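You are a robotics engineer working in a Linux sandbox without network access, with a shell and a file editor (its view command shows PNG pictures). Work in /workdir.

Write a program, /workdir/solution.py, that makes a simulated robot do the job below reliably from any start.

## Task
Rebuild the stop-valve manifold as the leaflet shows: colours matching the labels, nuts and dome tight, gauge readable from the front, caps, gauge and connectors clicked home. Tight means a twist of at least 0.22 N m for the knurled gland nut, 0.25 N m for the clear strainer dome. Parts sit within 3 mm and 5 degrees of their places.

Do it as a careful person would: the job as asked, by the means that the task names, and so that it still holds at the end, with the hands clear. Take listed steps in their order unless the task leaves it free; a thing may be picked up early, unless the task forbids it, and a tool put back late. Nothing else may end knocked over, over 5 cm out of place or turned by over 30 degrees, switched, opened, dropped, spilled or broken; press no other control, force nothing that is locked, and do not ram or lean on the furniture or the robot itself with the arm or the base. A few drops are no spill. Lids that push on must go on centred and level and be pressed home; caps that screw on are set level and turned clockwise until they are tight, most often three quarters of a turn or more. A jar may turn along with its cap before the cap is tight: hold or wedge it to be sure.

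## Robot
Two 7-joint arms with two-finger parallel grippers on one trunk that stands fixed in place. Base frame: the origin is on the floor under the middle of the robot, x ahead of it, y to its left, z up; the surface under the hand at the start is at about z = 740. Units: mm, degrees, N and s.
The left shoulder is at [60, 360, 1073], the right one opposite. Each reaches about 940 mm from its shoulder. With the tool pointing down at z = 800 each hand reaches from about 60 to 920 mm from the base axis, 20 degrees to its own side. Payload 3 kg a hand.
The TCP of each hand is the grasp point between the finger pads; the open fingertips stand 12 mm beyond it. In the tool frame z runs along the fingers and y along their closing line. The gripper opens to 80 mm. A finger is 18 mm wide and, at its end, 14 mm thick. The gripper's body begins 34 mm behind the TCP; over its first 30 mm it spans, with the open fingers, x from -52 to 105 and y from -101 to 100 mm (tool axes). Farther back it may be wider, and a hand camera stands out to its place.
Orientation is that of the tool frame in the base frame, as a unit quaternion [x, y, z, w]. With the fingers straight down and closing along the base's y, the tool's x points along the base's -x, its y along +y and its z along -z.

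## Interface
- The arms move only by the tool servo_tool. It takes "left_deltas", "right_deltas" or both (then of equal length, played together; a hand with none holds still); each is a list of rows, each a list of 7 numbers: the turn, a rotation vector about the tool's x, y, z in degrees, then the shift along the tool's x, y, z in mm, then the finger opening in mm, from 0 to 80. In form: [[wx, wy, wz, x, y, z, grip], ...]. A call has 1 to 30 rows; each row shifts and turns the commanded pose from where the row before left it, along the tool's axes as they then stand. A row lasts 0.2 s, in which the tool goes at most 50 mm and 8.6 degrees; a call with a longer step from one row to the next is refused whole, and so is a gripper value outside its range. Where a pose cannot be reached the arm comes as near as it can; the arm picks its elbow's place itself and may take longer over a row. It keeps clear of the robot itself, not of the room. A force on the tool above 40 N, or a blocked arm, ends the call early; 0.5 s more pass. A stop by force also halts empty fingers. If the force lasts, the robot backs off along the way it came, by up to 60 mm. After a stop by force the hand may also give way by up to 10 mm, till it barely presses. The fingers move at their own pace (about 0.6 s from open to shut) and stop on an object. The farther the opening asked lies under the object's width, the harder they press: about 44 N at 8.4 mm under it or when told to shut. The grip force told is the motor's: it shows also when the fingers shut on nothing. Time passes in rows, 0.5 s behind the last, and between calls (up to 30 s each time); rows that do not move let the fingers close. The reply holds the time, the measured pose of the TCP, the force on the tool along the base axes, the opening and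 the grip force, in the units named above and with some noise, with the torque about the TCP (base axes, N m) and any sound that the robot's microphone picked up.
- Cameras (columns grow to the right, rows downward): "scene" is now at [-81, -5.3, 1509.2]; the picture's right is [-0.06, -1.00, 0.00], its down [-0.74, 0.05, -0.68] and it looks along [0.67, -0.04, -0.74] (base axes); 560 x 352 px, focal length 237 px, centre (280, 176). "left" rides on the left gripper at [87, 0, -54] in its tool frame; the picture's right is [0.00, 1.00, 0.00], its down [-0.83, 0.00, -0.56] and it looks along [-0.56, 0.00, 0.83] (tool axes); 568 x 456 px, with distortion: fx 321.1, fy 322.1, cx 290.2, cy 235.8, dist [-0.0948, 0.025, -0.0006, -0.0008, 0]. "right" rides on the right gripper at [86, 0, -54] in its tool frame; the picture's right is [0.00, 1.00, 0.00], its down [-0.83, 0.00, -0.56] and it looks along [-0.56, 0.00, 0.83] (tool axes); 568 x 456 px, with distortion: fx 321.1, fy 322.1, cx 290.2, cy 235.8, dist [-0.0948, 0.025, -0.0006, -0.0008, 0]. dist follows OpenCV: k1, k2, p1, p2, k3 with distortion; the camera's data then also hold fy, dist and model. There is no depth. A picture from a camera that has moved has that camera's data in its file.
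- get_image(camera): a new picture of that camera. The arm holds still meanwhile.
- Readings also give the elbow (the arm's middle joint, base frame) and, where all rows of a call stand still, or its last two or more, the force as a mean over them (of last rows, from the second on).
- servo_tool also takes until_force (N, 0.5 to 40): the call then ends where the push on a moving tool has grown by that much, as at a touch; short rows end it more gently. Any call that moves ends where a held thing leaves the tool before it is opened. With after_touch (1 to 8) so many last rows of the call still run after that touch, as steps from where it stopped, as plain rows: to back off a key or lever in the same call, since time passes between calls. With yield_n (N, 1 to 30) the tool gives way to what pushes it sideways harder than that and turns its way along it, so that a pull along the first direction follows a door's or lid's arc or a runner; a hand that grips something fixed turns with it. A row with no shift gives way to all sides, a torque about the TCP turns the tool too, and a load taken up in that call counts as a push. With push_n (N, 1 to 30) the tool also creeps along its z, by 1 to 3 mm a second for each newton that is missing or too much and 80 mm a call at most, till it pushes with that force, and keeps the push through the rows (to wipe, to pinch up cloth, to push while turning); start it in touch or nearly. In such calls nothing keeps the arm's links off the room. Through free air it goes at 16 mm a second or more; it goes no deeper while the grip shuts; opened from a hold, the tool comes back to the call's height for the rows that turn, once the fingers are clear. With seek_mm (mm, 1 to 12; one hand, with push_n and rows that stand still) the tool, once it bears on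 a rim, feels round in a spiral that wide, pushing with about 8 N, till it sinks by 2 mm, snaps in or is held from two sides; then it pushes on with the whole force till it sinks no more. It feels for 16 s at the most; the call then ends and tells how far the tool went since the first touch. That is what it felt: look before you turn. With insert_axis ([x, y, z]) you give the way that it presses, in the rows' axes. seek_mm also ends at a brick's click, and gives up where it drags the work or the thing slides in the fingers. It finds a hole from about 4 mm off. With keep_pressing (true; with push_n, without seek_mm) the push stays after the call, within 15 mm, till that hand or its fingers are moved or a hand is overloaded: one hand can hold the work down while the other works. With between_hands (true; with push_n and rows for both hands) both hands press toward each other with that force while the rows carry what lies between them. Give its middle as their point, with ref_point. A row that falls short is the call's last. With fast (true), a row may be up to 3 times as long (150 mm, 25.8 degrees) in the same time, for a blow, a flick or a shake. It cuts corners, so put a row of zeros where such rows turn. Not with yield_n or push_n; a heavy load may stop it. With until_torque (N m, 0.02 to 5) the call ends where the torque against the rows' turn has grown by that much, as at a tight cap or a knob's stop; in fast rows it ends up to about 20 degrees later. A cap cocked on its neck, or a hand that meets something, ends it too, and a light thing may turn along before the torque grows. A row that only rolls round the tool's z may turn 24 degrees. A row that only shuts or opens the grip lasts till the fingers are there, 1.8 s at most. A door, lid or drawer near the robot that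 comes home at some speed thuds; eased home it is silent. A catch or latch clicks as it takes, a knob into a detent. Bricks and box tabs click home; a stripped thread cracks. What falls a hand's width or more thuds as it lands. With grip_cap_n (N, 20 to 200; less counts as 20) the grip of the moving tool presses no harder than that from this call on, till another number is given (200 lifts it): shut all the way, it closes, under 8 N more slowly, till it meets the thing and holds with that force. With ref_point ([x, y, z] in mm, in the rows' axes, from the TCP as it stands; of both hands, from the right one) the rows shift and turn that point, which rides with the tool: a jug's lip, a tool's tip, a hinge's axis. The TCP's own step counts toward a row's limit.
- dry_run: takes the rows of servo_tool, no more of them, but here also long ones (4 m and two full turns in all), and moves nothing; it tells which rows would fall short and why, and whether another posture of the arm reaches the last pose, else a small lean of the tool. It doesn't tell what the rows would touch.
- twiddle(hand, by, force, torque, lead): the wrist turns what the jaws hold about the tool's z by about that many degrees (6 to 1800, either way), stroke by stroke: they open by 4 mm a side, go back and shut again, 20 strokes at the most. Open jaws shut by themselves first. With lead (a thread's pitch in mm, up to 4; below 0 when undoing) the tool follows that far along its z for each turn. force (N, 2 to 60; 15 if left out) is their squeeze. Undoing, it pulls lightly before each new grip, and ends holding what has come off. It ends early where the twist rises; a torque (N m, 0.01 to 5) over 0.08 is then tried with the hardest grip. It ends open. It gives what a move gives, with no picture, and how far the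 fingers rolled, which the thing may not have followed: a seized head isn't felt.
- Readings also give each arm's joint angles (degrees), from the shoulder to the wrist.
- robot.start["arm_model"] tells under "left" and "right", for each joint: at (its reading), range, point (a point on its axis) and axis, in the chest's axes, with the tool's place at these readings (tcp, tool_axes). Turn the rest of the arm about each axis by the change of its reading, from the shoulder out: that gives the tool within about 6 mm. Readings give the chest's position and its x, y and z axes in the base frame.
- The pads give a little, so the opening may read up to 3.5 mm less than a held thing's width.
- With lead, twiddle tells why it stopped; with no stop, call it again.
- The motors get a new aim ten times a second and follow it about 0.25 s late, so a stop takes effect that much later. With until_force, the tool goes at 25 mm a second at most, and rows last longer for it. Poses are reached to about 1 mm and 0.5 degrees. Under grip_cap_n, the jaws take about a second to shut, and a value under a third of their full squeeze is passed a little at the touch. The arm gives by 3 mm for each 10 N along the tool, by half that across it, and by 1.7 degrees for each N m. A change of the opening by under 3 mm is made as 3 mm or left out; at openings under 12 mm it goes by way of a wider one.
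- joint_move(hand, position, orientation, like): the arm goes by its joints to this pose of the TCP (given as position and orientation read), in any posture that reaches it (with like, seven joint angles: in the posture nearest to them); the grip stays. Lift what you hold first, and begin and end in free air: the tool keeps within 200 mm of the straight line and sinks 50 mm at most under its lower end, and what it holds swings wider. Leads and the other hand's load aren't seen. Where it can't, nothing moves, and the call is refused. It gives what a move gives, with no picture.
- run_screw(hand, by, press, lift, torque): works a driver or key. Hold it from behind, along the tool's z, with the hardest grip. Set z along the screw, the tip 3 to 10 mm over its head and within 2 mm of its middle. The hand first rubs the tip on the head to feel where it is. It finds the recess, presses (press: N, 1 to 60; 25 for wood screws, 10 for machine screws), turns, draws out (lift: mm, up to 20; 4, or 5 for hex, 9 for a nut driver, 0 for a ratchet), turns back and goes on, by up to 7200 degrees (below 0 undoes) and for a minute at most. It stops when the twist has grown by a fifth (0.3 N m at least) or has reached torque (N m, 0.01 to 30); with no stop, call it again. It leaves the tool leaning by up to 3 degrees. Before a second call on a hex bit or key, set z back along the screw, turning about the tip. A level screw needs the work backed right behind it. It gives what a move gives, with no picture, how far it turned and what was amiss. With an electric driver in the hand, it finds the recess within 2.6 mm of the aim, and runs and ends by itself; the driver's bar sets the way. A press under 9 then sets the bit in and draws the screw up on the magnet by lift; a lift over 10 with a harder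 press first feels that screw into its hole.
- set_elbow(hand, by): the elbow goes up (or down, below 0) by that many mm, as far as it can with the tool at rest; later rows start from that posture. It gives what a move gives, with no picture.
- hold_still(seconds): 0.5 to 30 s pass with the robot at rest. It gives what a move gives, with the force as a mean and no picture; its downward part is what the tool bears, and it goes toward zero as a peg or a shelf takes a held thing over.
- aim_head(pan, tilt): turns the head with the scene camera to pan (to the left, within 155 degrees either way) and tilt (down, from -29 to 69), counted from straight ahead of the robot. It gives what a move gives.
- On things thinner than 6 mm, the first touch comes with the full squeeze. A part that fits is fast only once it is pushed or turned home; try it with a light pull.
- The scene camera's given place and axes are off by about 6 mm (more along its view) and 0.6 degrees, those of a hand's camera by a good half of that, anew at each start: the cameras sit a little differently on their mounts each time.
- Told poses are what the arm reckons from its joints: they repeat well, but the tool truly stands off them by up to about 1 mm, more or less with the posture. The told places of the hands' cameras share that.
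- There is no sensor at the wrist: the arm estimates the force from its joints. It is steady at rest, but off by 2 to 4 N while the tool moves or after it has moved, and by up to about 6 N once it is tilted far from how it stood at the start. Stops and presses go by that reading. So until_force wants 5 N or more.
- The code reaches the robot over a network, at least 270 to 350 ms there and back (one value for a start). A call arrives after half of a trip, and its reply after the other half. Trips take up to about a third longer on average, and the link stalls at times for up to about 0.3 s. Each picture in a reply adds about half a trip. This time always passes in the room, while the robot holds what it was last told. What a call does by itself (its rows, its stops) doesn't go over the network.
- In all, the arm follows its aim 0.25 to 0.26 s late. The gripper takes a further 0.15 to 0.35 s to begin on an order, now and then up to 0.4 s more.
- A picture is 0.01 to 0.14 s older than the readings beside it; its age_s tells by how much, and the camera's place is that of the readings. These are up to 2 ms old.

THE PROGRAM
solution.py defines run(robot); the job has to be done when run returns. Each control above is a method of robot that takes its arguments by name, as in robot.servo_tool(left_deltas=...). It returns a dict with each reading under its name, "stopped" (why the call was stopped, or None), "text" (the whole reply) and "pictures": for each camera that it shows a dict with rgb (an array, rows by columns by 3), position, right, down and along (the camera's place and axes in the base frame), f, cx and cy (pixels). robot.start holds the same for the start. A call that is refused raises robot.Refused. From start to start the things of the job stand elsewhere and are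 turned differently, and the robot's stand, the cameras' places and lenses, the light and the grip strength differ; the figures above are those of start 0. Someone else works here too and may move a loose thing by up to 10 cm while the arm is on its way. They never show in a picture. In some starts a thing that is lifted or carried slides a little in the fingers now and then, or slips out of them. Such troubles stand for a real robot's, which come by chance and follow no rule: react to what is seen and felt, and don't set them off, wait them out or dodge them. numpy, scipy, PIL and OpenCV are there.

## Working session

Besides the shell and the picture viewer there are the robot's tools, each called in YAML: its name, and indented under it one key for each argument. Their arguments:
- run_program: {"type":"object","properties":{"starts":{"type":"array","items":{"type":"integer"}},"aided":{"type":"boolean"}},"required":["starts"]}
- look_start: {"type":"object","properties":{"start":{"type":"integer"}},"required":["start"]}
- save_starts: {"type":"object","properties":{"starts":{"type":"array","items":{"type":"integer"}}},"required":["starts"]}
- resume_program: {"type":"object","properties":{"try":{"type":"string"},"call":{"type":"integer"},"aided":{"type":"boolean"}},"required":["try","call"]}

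Start 0 reads:
clock: 0.0
left_position: [456.1, 253.3, 1017.0]
left_orientation: [0.0, 1.0, 0.0, 0.0]
left_force: [0.0, 0.0, 0.0]
left_ft_torque: [0.0, 0.0, 0.0]
left_finger_gap: 80.0
left_grip_force: 0.0
left_joint angles: [7.6, -20.0, 7.4, 148.3, 3.3, 51.6, 12.6]
left_elbow: [28.0, 354.1, 1397.9]
right_position: [590.3, -304.0, 1090.4]
right_orientation: [-0.001, 1.0, 0.0, 0.0]
right_force: [0.0, 0.0, 0.0]
right_ft_torque: [0.0, 0.0, 0.0]
right_finger_gap: 80.0
right_grip_force: 0.1
right_joint angles: [4.3, -3.3, 1.6, 119.5, 0.1, 63.8, 5.9]
right_elbow: [123.9, -352.9, 1392.9]
chest position: [0.0, -0.0, 1073.0]
chest axes: [[1.0, 0.0004, 0.0], [-0.0004, 1.0, 0.0], [0.0, 0.0, 1.0]]
head pan, tilt: [-3.6, 47.5]
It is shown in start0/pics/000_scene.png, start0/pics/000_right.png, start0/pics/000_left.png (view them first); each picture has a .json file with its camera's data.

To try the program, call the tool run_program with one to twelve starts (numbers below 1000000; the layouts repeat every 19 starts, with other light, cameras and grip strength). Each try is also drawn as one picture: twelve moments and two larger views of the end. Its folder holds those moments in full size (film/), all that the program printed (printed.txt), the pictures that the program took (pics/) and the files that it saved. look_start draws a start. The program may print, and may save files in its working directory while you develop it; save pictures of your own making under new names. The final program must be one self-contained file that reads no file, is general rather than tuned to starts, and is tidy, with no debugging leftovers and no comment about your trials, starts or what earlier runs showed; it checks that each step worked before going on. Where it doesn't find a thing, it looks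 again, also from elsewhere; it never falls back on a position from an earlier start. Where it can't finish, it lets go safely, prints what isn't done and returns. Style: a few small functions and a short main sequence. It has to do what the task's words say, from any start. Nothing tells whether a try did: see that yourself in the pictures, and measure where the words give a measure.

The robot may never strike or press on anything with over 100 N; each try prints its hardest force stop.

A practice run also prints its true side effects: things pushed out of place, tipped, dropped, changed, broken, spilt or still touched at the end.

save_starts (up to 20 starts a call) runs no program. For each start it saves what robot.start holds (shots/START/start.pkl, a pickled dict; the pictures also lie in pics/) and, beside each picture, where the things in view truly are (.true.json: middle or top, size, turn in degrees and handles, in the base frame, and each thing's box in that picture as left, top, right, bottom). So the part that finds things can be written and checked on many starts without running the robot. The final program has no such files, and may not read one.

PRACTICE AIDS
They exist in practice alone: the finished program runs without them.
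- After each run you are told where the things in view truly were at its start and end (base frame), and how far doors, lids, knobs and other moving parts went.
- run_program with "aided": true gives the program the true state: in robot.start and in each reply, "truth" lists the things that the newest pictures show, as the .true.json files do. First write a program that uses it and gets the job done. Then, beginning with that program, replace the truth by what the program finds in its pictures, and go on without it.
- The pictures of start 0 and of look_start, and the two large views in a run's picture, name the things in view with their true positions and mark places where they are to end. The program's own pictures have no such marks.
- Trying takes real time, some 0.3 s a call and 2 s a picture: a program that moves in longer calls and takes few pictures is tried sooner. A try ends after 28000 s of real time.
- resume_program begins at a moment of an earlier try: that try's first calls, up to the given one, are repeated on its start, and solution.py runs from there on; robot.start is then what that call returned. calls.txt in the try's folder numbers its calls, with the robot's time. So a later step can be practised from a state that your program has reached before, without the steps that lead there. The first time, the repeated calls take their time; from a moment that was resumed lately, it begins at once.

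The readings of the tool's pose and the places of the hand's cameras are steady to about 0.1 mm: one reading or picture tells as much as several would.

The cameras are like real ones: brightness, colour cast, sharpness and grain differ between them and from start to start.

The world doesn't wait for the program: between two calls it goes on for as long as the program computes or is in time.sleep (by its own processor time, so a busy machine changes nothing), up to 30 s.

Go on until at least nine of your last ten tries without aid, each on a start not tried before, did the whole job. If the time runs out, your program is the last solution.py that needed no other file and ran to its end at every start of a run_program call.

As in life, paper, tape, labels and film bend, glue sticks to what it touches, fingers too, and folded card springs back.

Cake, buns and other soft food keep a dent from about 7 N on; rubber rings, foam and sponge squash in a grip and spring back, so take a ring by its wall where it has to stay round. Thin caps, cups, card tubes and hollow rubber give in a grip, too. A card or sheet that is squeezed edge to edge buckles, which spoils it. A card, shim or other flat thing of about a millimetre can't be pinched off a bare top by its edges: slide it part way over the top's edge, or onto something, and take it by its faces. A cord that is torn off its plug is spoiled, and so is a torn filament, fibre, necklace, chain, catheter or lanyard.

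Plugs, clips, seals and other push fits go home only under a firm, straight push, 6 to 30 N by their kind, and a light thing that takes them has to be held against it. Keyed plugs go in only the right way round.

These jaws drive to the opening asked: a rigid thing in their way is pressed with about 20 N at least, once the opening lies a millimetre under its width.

```bash
cd /workdir; ls -laR . | head -50; cat start0/pics/*.json; nproc; free -g; python3 -V
```

```text
.:
total 16
drwxr-xr-x  4 agent agent 4096 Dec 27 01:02 .
drwxr-xr-x 22 root  root  4096 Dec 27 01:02 ..
drwxr-xr-x  2 agent agent 4096 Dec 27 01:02 pics
drwxr-xr-x  3 agent agent 4096 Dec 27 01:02 start0

./pics:
total 8
drwxr-xr-x 2 agent agent 4096 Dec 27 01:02 .
drwxr-xr-x 4 agent agent 4096 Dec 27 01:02 ..

./start0:
total 12
drwxr-xr-x 3 agent agent 4096 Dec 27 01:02 .
drwxr-xr-x 4 agent agent 4096 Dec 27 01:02 ..
drwxr-xr-x 2 agent agent 4096 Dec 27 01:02 pics

./start0/pics:
total 1024
drwxr-xr-x 2 agent agent   4096 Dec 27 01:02 .
drwxr-xr-x 3 agent agent   4096 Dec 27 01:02 ..
-rw-r--r-- 1 agent agent    270 Jan  1  1970 000_left.json
-rw-r--r-- 1 agent agent 323267 Jan  1  1970 000_left.png
-rw-r--r-- 1 agent agent    272 Jan  1  1970 000_right.json
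-rw-r--r-- 1 agent agent 397660 Jan  1  1970 000_right.png
-rw-r--r-- 1 agent agent    195 Jan  1  1970 000_scene.json
-rw-r--r-- 1 agent agent 299652 Jan  1  1970 000_scene.png
{"position": [368.6, 252.5, 1070.7], "right": [-0.0005, 1.0, 0.0007], "down": [0.8269, -0.0, 0.5622], "along": [0.5622, 0.0009, -0.8269], "f": 321.1, "cx": 290.2, "cy": 235.8, "fy": 322.1, "dist": [-0.0948, 0.025, -0.0006, -0.0008, 0], "model": "radial", "age_s": 0.031}{"position": [504.4, -303.8, 1144.7], "right": [-0.0006, 1.0, 0.0007], "down": [0.8273, 0.0001, 0.5617], "along": [0.5617, 0.001, -0.8273], "f": 321.1, "cx": 290.2, "cy": 235.8, "fy": 322.1, "dist": [-0.0948, 0.025, -0.0006, -0.0008, 0], "model": "radial", "age_s": 0.015}{"position": [-81.0, -5.3, 1509.2], "right": [-0.0632, -0.998, 0.0], "down": [-0.7359, 0.0466, -0.6755], "along": [0.6741, -0.0427, -0.7374], "f": 236.9, "cx": 280.0, "cy": 176.0, "age_s": 0.041}2
               total        used        free      shared  buff/cache   available
Mem:               3           0           3           0           0           3
Swap:              0           0           0
Python 3.13.15
```

View /workdir/start0/pics/000_scene.png

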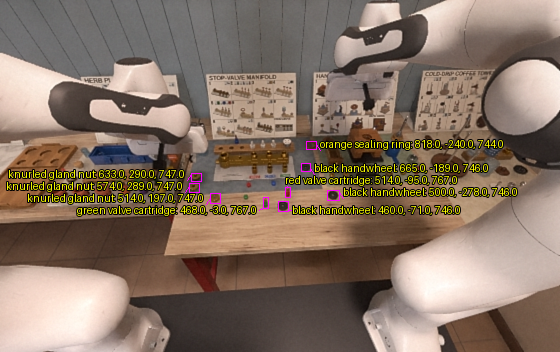

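View /workdir/start0/pics/000_right.png

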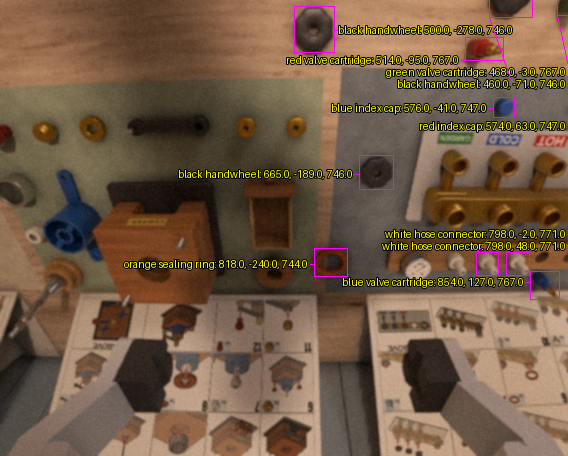

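View /workdir/start0/pics/000_left.png

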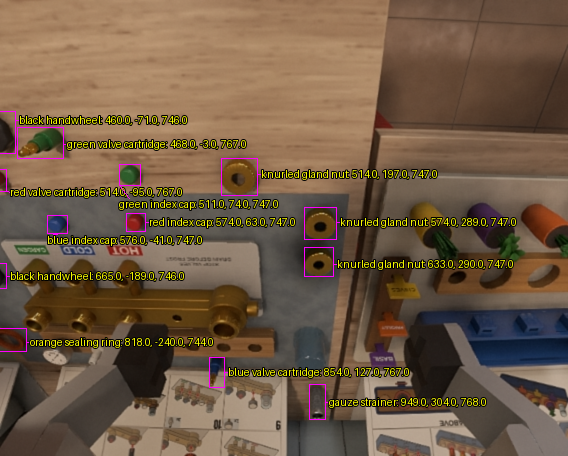

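save_starts:
  starts: [0,1,2,3,4,5,6,7,8,9,10,11,12,13,14,15,16,17,18]

```text
shots/0: start.pkl, pics/000_scene.true.json, pics/000_right.true.json, pics/000_left.true.json
shots/1: start.pkl, pics/000_scene.true.json, pics/000_right.true.json, pics/000_left.true.json
shots/2: start.pkl, pics/000_scene.true.json, pics/000_right.true.json, pics/000_left.true.json
shots/3: start.pkl, pics/000_scene.true.json, pics/000_right.true.json, pics/000_left.true.json
shots/4: start.pkl, pics/000_scene.true.json, pics/000_right.true.json, pics/000_left.true.json
shots/5: start.pkl, pics/000_scene.true.json, pics/000_right.true.json, pics/000_left.true.json
shots/6: start.pkl, pics/000_scene.true.json, pics/000_right.true.json, pics/000_left.true.json
shots/7: start.pkl, pics/000_scene.true.json, pics/000_right.true.json, pics/000_left.true.json
shots/8: start.pkl, pics/000_scene.true.json, pics/000_right.true.json, pics/000_left.true.json
shots/9: start.pkl, pics/000_scene.true.json, pics/000_right.true.json, pics/000_left.true.json
shots/10: start.pkl, pics/000_scene.true.json, pics/000_right.true.json, pics/000_left.true.json
shots/11: start.pkl, pics/000_scene.true.json, pics/000_right.true.json, pics/000_left.true.json
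shots/12: start.pkl, pics/000_scene.true.json, pics/000_right.true.json, pics/000_left.true.json
shots/13: start.pkl, pics/000_scene.true.json, pics/000_right.true.json, pics/000_left.true.json
shots/14: start.pkl, pics/000_scene.true.json, pics/000_right.true.json, pics/000_left.true.json
shots/15: start.pkl, pics/000_scene.true.json, pics/000_right.true.json, pics/000_left.true.json
shots/16: start.pkl, pics/000_scene.true.json, pics/000_right.true.json, pics/000_left.true.json
shots/17: start.pkl, pics/000_scene.true.json, pics/000_right.true.json, pics/000_left.true.json
shots/18: start.pkl, pics/000_scene.true.json, pics/000_right.true.json, pics/000_left.true.json
```

look_start:
  start: 1

```text
clock: 0.0
left_position: [552.3, 156.4, 1014.2]
left_orientation: [0.0, 1.0, 0.0, 0.0]
left_force: [0.0, 0.0, 0.0]
left_ft_torque: [0.0, 0.0, 0.0]
left_finger_gap: 80.1
left_grip_force: 0.0
left_joint angles: [15.6, 1.1, 6.9, 126.0, -0.1, 52.8, 22.6]
left_elbow: [141.9, 327.3, 1387.0]
right_position: [455.8, -263.7, 1005.2]
right_orientation: [0.001, 1.0, 0.0, 0.0]
right_force: [0.0, 0.0, 0.0]
right_ft_torque: [0.0, 0.0, 0.0]
right_finger_gap: 80.1
right_grip_force: 0.1
right_joint angles: [7.2, -19.4, 6.5, 149.7, 2.9, 49.6, 11.5]
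right_elbow: [30.8, -354.0, 1398.1]
chest position: [-0.3, 0.0, 1073.1]
chest axes: [[1.0, 0.0, 0.0], [0.0, 1.0, 0.0], [0.0, 0.0, 1.0]]
head pan, tilt: [0.3, 47.5]
pictures: runs/002_start1/pics/000_scene.png, runs/002_start1/pics/000_right.png, runs/002_start1/pics/000_left.png
```

```bash
cd /workdir; ls shots/0 shots/0/pics; cat shots/0/pics/000_scene.true.json; echo; cat shots/0/pics/000_left.true.json; echo; cat shots/0/pics/000_right.true.json; python3 -c "
import pickle
d=pickle.load(open('shots/0/start.pkl','rb'))
for k,v in d.items():
    if k!='pictures': print(k,v)
for k,v in d['pictures'].items():
    print(k,{a:b for a,b in v.items() if a!='rgb'})
"; pip list 2>/dev/null
```

```text
shots/0:
pics
start.pkl

shots/0/pics:
000_left.json
000_left.png
000_left.true.json
000_right.json
000_right.png
000_right.true.json
000_scene.json
000_scene.png
000_scene.true.json
{"time_s": 0.0, "things": [{"name": "red valve cartridge", "centre": [514.0, -95.0, 767.0], "size": [20.0, 20.0, 54.0], "yaw": -82.0, "tilt": 0, "foot_top_z": [740.0, 794.0], "box": [285, 187, 290, 197]}, {"name": "black handwheel", "centre": [500.0, -278.0, 746.0], "size": [44.0, 44.0, 12.0], "yaw": 137.0, "tilt": 0, "foot_top_z": [740.0, 752.0], "box": [327, 190, 339, 200]}, {"name": "blue valve cartridge", "centre": [854.0, 127.0, 767.0], "size": [20.0, 20.0, 54.0], "yaw": -119.0, "tilt": 0, "foot_top_z": [740.0, 794.0]}, {"name": "black handwheel", "centre": [665.0, -189.0, 746.0], "size": [44.0, 44.0, 12.0], "yaw": -126.0, "tilt": 0, "foot_top_z": [740.0, 752.0], "box": [301, 163, 310, 171]}, {"name": "green valve cartridge", "centre": [468.0, -3.0, 767.0], "size": [20.0, 20.0, 54.0], "yaw": 99.0, "tilt": 0, "foot_top_z": [740.0, 794.0], "box": [263, 197, 268, 208]}, {"name": "black handwheel",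 "centre": [460.0, -71.0, 746.0], "size": [44.0, 44.0, 12.0], "yaw": -93.0, "tilt": 0, "foot_top_z": [740.0, 752.0], "box": [278, 201, 288, 211]}, {"name": "orange sealing ring", "centre": [818.0, -240.0, 744.0], "size": [52.0, 52.0, 8.0], "yaw": 17.0, "tilt": 0, "foot_top_z": [740.0, 748.0], "box": [306, 141, 316, 149]}, {"name": "gauze strainer", "centre": [949.0, 304.0, 768.0], "size": [26.0, 26.0, 56.0], "yaw": -41.0, "tilt": 0, "foot_top_z": [740.0, 796.0]}, {"name": "knurled gland nut", "centre": [514.0, 197.0, 747.0], "size": [38.0, 38.0, 15.0], "yaw": -106.0, "tilt": 0, "foot_top_z": [740.0, 755.0], "box": [210, 193, 220, 203]}, {"name": "red index cap", "centre": [574.0, 63.0, 747.0], "size": [19.0, 19.0, 14.0], "yaw": -85.0, "tilt": 0, "foot_top_z": [740.0, 754.0]}, {"name": "white hose connector", "centre": [798.0, 48.0, 771.0], "size": [23.0, 23.0, 49.0], "yaw": -90.0, "tilt": 0, "foot_top_z": [747.0, 796.0]}, {"name": "knurled gland nut", "centre": [574.0, 289.0, 747.0], "size": [38.0, 38.0, 15.0], "yaw": -91.0, "tilt": 0, "foot_top_z": [740.0, 755.0], "box": [189, 183, 199, 192]}, {"name": "blue index cap", "centre": [576.0, -41.0, 747.0], "size": [19.0, 19.0, 14.0], "yaw": -85.0, "tilt": 0, "foot_top_z": [740.0, 754.0]}, {"name": "white hose connector", "centre": [798.0, -2.0, 771.0], "size": [23.0, 23.0, 49.0], "yaw": -90.0, "tilt": 0, "foot_top_z": [747.0, 796.0]}, {"name": "knurled gland nut", "centre": [633.0, 290.0, 747.0], "size": [38.0, 38.0, 15.0], "yaw": -81.0, "tilt": 0, "foot_top_z": [740.0, 755.0], "box": [191, 173, 201, 181]}, {"name": "green index cap", "centre": [511.0, 74.0, 747.0], "size": [19.0, 19.0, 14.0], "yaw": -108.0, "tilt": 0, "foot_top_z": [740.0, 754.0]}]}
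{"time_s": 0.0, "things": [{"name": "red valve cartridge", "centre": [514.0, -95.0, 767.0], "size": [20.0, 20.0, 54.0], "yaw": -82.0, "tilt": 0, "foot_top_z": [740.0, 794.0], "box": [-11, 169, 6, 191]}, {"name": "black handwheel", "centre": [500.0, -278.0, 746.0], "size": [44.0, 44.0, 12.0], "yaw": 137.0, "tilt": 0, "foot_top_z": [740.0, 752.0]}, {"name": "blue valve cartridge", "centre": [854.0, 127.0, 767.0], "size": [20.0, 20.0, 54.0], "yaw": -119.0, "tilt": 0, "foot_top_z": [740.0, 794.0], "box": [209, 357, 224, 387]}, {"name": "black handwheel", "centre": [665.0, -189.0, 746.0], "size": [44.0, 44.0, 12.0], "yaw": -126.0, "tilt": 0, "foot_top_z": [740.0, 752.0], "box": [-11, 263, 6, 288]}, {"name": "green valve cartridge", "centre": [468.0, -3.0, 767.0], "size": [20.0, 20.0, 54.0], "yaw": 99.0, "tilt": 0, "foot_top_z": [740.0, 794.0], "box": [17, 127, 63, 158]}, {"name": "black handwheel", "centre": [460.0, -71.0, 746.0], "size": [44.0, 44.0, 12.0], "yaw": -93.0, "tilt": 0, "foot_top_z": [740.0, 752.0], "box": [-11, 111, 15, 153]}, {"name": "orange sealing ring", "centre": [818.0, -240.0, 744.0], "size": [52.0, 52.0, 8.0], "yaw": 17.0, "tilt": 0, "foot_top_z": [740.0, 748.0], "box": [-8, 328, 26, 351]}, {"name": "gauze strainer", "centre": [949.0, 304.0, 768.0], "size": [26.0, 26.0, 56.0], "yaw": -41.0, "tilt": 0, "foot_top_z": [740.0, 796.0], "box": [309, 384, 325, 419]}, {"name": "knurled gland nut", "centre": [514.0, 197.0, 747.0], "size": [38.0, 38.0, 15.0], "yaw": -106.0, "tilt": 0, "foot_top_z": [740.0, 755.0], "box": [221, 158, 257, 195]}, {"name": "red index cap", "centre": [574.0, 63.0, 747.0], "size": [19.0, 19.0, 14.0], "yaw": -85.0, "tilt": 0, "foot_top_z": [740.0, 754.0], "box": [126, 213, 145, 231]}, {"name": "white hose connector", "centre": [798.0, 48.0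, 771.0], "size": [23.0, 23.0, 49.0], "yaw": -90.0, "tilt": 0, "foot_top_z": [747.0, 796.0]}, {"name": "knurled gland nut", "centre": [574.0, 289.0, 747.0], "size": [38.0, 38.0, 15.0], "yaw": -91.0, "tilt": 0, "foot_top_z": [740.0, 755.0], "box": [304, 207, 336, 239]}, {"name": "blue index cap", "centre": [576.0, -41.0, 747.0], "size": [19.0, 19.0, 14.0], "yaw": -85.0, "tilt": 0, "foot_top_z": [740.0, 754.0], "box": [47, 215, 67, 233]}, {"name": "white hose connector", "centre": [798.0, -2.0, 771.0], "size": [23.0, 23.0, 49.0], "yaw": -90.0, "tilt": 0, "foot_top_z": [747.0, 796.0]}, {"name": "knurled gland nut", "centre": [633.0, 290.0, 747.0], "size": [38.0, 38.0, 15.0], "yaw": -81.0, "tilt": 0, "foot_top_z": [740.0, 755.0], "box": [304, 247, 333, 276]}, {"name": "green index cap", "centre": [511.0, 74.0, 747.0], "size": [19.0, 19.0, 14.0], "yaw": -108.0, "tilt": 0, "foot_top_z": [740.0, 754.0], "box": [119, 164, 140, 185]}]}
{"time_s": 0.0, "things": [{"name": "red valve cartridge", "centre": [514.0, -95.0, 767.0], "size": [20.0, 20.0, 54.0], "yaw": -82.0, "tilt": 0, "foot_top_z": [740.0, 794.0], "box": [465, 37, 503, 60]}, {"name": "black handwheel", "centre": [500.0, -278.0, 746.0], "size": [44.0, 44.0, 12.0], "yaw": 137.0, "tilt": 0, "foot_top_z": [740.0, 752.0], "box": [294, 6, 334, 52]}, {"name": "blue valve cartridge", "centre": [854.0, 127.0, 767.0], "size": [20.0, 20.0, 54.0], "yaw": -119.0, "tilt": 0, "foot_top_z": [740.0, 794.0], "box": [530, 271, 559, 299]}, {"name": "black handwheel", "centre": [665.0, -189.0, 746.0], "size": [44.0, 44.0, 12.0], "yaw": -126.0, "tilt": 0, "foot_top_z": [740.0, 752.0], "box": [359, 155, 393, 189]}, {"name": "green valve cartridge", "centre": [468.0, -3.0, 767.0], "size": [20.0, 20.0, 54.0], "yaw": 99.0, "tilt": 0, "foot_top_z":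 [740.0, 794.0], "box": [557, -1, 585, 15]}, {"name": "black handwheel", "centre": [460.0, -71.0, 746.0], "size": [44.0, 44.0, 12.0], "yaw": -93.0, "tilt": 0, "foot_top_z": [740.0, 752.0], "box": [489, -4, 532, 17]}, {"name": "orange sealing ring", "centre": [818.0, -240.0, 744.0], "size": [52.0, 52.0, 8.0], "yaw": 17.0, "tilt": 0, "foot_top_z": [740.0, 748.0], "box": [314, 248, 347, 276]}, {"name": "gauze strainer", "centre": [949.0, 304.0, 768.0], "size": [26.0, 26.0, 56.0], "yaw": -41.0, "tilt": 0, "foot_top_z": [740.0, 796.0]}, {"name": "knurled gland nut", "centre": [514.0, 197.0, 747.0], "size": [38.0, 38.0, 15.0], "yaw": -106.0, "tilt": 0, "foot_top_z": [740.0, 755.0]}, {"name": "red index cap", "centre": [574.0, 63.0, 747.0], "size": [19.0, 19.0, 14.0], "yaw": -85.0, "tilt": 0, "foot_top_z": [740.0, 754.0], "box": [570, 98, 588, 117]}, {"name": "white hose connector", "centre": [798.0, 48.0, 771.0], "size": [23.0, 23.0, 49.0], "yaw": -90.0, "tilt": 0, "foot_top_z": [747.0, 796.0], "box": [506, 252, 529, 275]}, {"name": "knurled gland nut", "centre": [574.0, 289.0, 747.0], "size": [38.0, 38.0, 15.0], "yaw": -91.0, "tilt": 0, "foot_top_z": [740.0, 755.0]}, {"name": "blue index cap", "centre": [576.0, -41.0, 747.0], "size": [19.0, 19.0, 14.0], "yaw": -85.0, "tilt": 0, "foot_top_z": [740.0, 754.0], "box": [493, 97, 514, 117]}, {"name": "white hose connector", "centre": [798.0, -2.0, 771.0], "size": [23.0, 23.0, 49.0], "yaw": -90.0, "tilt": 0, "foot_top_z": [747.0, 796.0], "box": [476, 252, 498, 275]}, {"name": "knurled gland nut", "centre": [633.0, 290.0, 747.0], "size": [38.0, 38.0, 15.0], "yaw": -81.0, "tilt": 0, "foot_top_z": [740.0, 755.0]}, {"name": "green index cap", "centre": [511.0, 74.0, 747.0], "size": [19.0, 19.0, 14.0], "yaw": -108.0, "tilt": 0, "foot_top_z":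 [740.0, 754.0]}]}stopped None
text clock: 0.0
left_position: [456.1, 253.3, 1017.0]
left_orientation: [0.0, 1.0, 0.0, 0.0]
left_force: [0.0, 0.0, 0.0]
left_ft_torque: [0.0, 0.0, 0.0]
left_finger_gap: 80.0
left_grip_force: 0.0
left_joint angles: [7.6, -20.0, 7.4, 148.3, 3.3, 51.6, 12.6]
left_elbow: [28.0, 354.1, 1397.9]
right_position: [590.3, -304.0, 1090.4]
right_orientation: [-0.001, 1.0, 0.0, 0.0]
right_force: [0.0, 0.0, 0.0]
right_ft_torque: [0.0, 0.0, 0.0]
right_finger_gap: 80.0
right_grip_force: 0.1
right_joint angles: [4.3, -3.3, 1.6, 119.5, 0.1, 63.8, 5.9]
right_elbow: [123.9, -352.9, 1392.9]
chest position: [0.0, -0.0, 1073.0]
chest axes: [[1.0, 0.0004, 0.0], [-0.0004, 1.0, 0.0], [0.0, 0.0, 1.0]]
head pan, tilt: [-3.6, 47.5]
clock 0.0
left_position [456.1, 253.3, 1017.0]
left_orientation [0.0, 1.0, 0.0, 0.0]
left_force [0.0, 0.0, 0.0]
left_ft_torque [0.0, 0.0, 0.0]
left_finger_gap 80.0
left_grip_force 0.0
left_joint angles [7.6, -20.0, 7.4, 148.3, 3.3, 51.6, 12.6]
left_elbow [28.0, 354.1, 1397.9]
right_position [590.3, -304.0, 1090.4]
right_orientation [-0.001, 1.0, 0.0, 0.0]
right_force [0.0, 0.0, 0.0]
right_ft_torque [0.0, 0.0, 0.0]
right_finger_gap 80.0
right_grip_force 0.1
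right_joint angles [4.3, -3.3, 1.6, 119.5, 0.1, 63.8, 5.9]
right_elbow [123.9, -352.9, 1392.9]
chest position [0.0, -0.0, 1073.0]
chest axes [[1.0, 0.0004, 0.0], [-0.0004, 1.0, 0.0], [0.0, 0.0, 1.0]]
head pan, tilt [-3.6, 47.5]
arm_model {'left': {'at': [7.58, -20.0, 7.45, 148.28, 3.25, 51.59, 12.58], 'range': [[-164.0, 164.0], [-99.0, 99.0], [-164.0, 164.0], [6.0, 174.0], [-164.0, 164.0], [-33.0, 179.0], [-209.0, 119.0]], 'point': [[60.0, 360.0, 0.0], [60.0, 360.0, 0.0], [-47.1, 374.3, 296.9], [27.7, 353.5, 324.9], [370.3, 272.3, 151.0], [370.3, 272.3, 151.0], [456.2, 253.2, 44.0]], 'axis': [[0.0, 0.0, -1.0], [0.1319, 0.9913, 0.0], [0.339, -0.0451, -0.9397], [0.2515, 0.9668, 0.0443], [-0.765, 0.1705, 0.6211], [0.2175, 0.9761, -0.0001], [-0.0001, 0.0002, 1.0]], 'slides': [False, False, False, False, False, False, False], 'tcp': [456.3, 253.2, -56.0], 'tool_axes': [[-1.0, -0.0003, -0.0001], [-0.0003, 1.0, -0.0002], [0.0001, -0.0002, -1.0]]}, 'right': {'at': [4.34, -3.29, 1.63, 119.5, 0.1, 63.83, 5.89], 'range': [[-164.0, 164.0], [-99.0, 99.0], [-164.0, 164.0], [6.0, 174.0], [-164.0, 164.0], [-33.0, 179.0], [-209.0, 119.0]], 'point': [[60.0, -360.0, 0.0], [60.0, -360.0, 0.0], [41.9, -361.4, 315.5], [123.8, -352.8, 320.2], [502.7, -313.3, 224.7], [502.7, -313.3, 224.7], [590.2, -304.2, 117.6]], 'axis': [[0.0, 0.0, 1.0], [-0.0758, 0.9971, 0.0], [-0.0573, -0.0044, 0.9983], [-0.1041, 0.9946, -0.0016], [0.8924, 0.0927, -0.4416], [-0.1033, 0.9947, 0.0], [-0.0007, -0.0001, -1.0]], 'slides': [False, False, False, False, False, False, False], 'tcp': [590.1, -304.2, 17.6], 'tool_axes': [[-1.0, -0.0007, 0.0007], [-0.0007, 1.0, -0.0001], [-0.0007, -0.0001, -1.0]]}}
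scene {'position': array([ -81. ,   -5.3, 1509.2]), 'right': array([-0.0632, -0.998 ,  0.    ]), 'down': array([-0.7359,  0.0466, -0.6755]), 'along': array([ 0.6741, -0.0427, -0.7374]), 'f': 236.9, 'cx': 280.0, 'cy': 176.0, 'age_s': 0.041}
right {'position': array([ 504.4, -303.8, 1144.7]), 'right': array([-6.e-04,  1.e+00,  7.e-04]), 'down': array([8.273e-01, 1.000e-04, 5.617e-01]), 'along': array([ 0.5617,  0.001 , -0.8273]), 'f': 321.1, 'cx': 290.2, 'cy': 235.8, 'fy': 322.1, 'dist': array([-0.0948,  0.025 , -0.0006, -0.0008,  0.    ]), 'model': 'radial', 'age_s': 0.015}
left {'position': array([ 368.6,  252.5, 1070.7]), 'right': array([-5.e-04,  1.e+00,  7.e-04]), 'down': array([ 0.8269, -0.    ,  0.5622]), 'along': array([ 0.5622,  0.0009, -0.8269]), 'f': 321.1, 'cx': 290.2, 'cy': 235.8, 'fy': 322.1, 'dist': array([-0.0948,  0.025 , -0.0006, -0.0008,  0.    ]), 'model': 'radial', 'age_s': 0.031}
```

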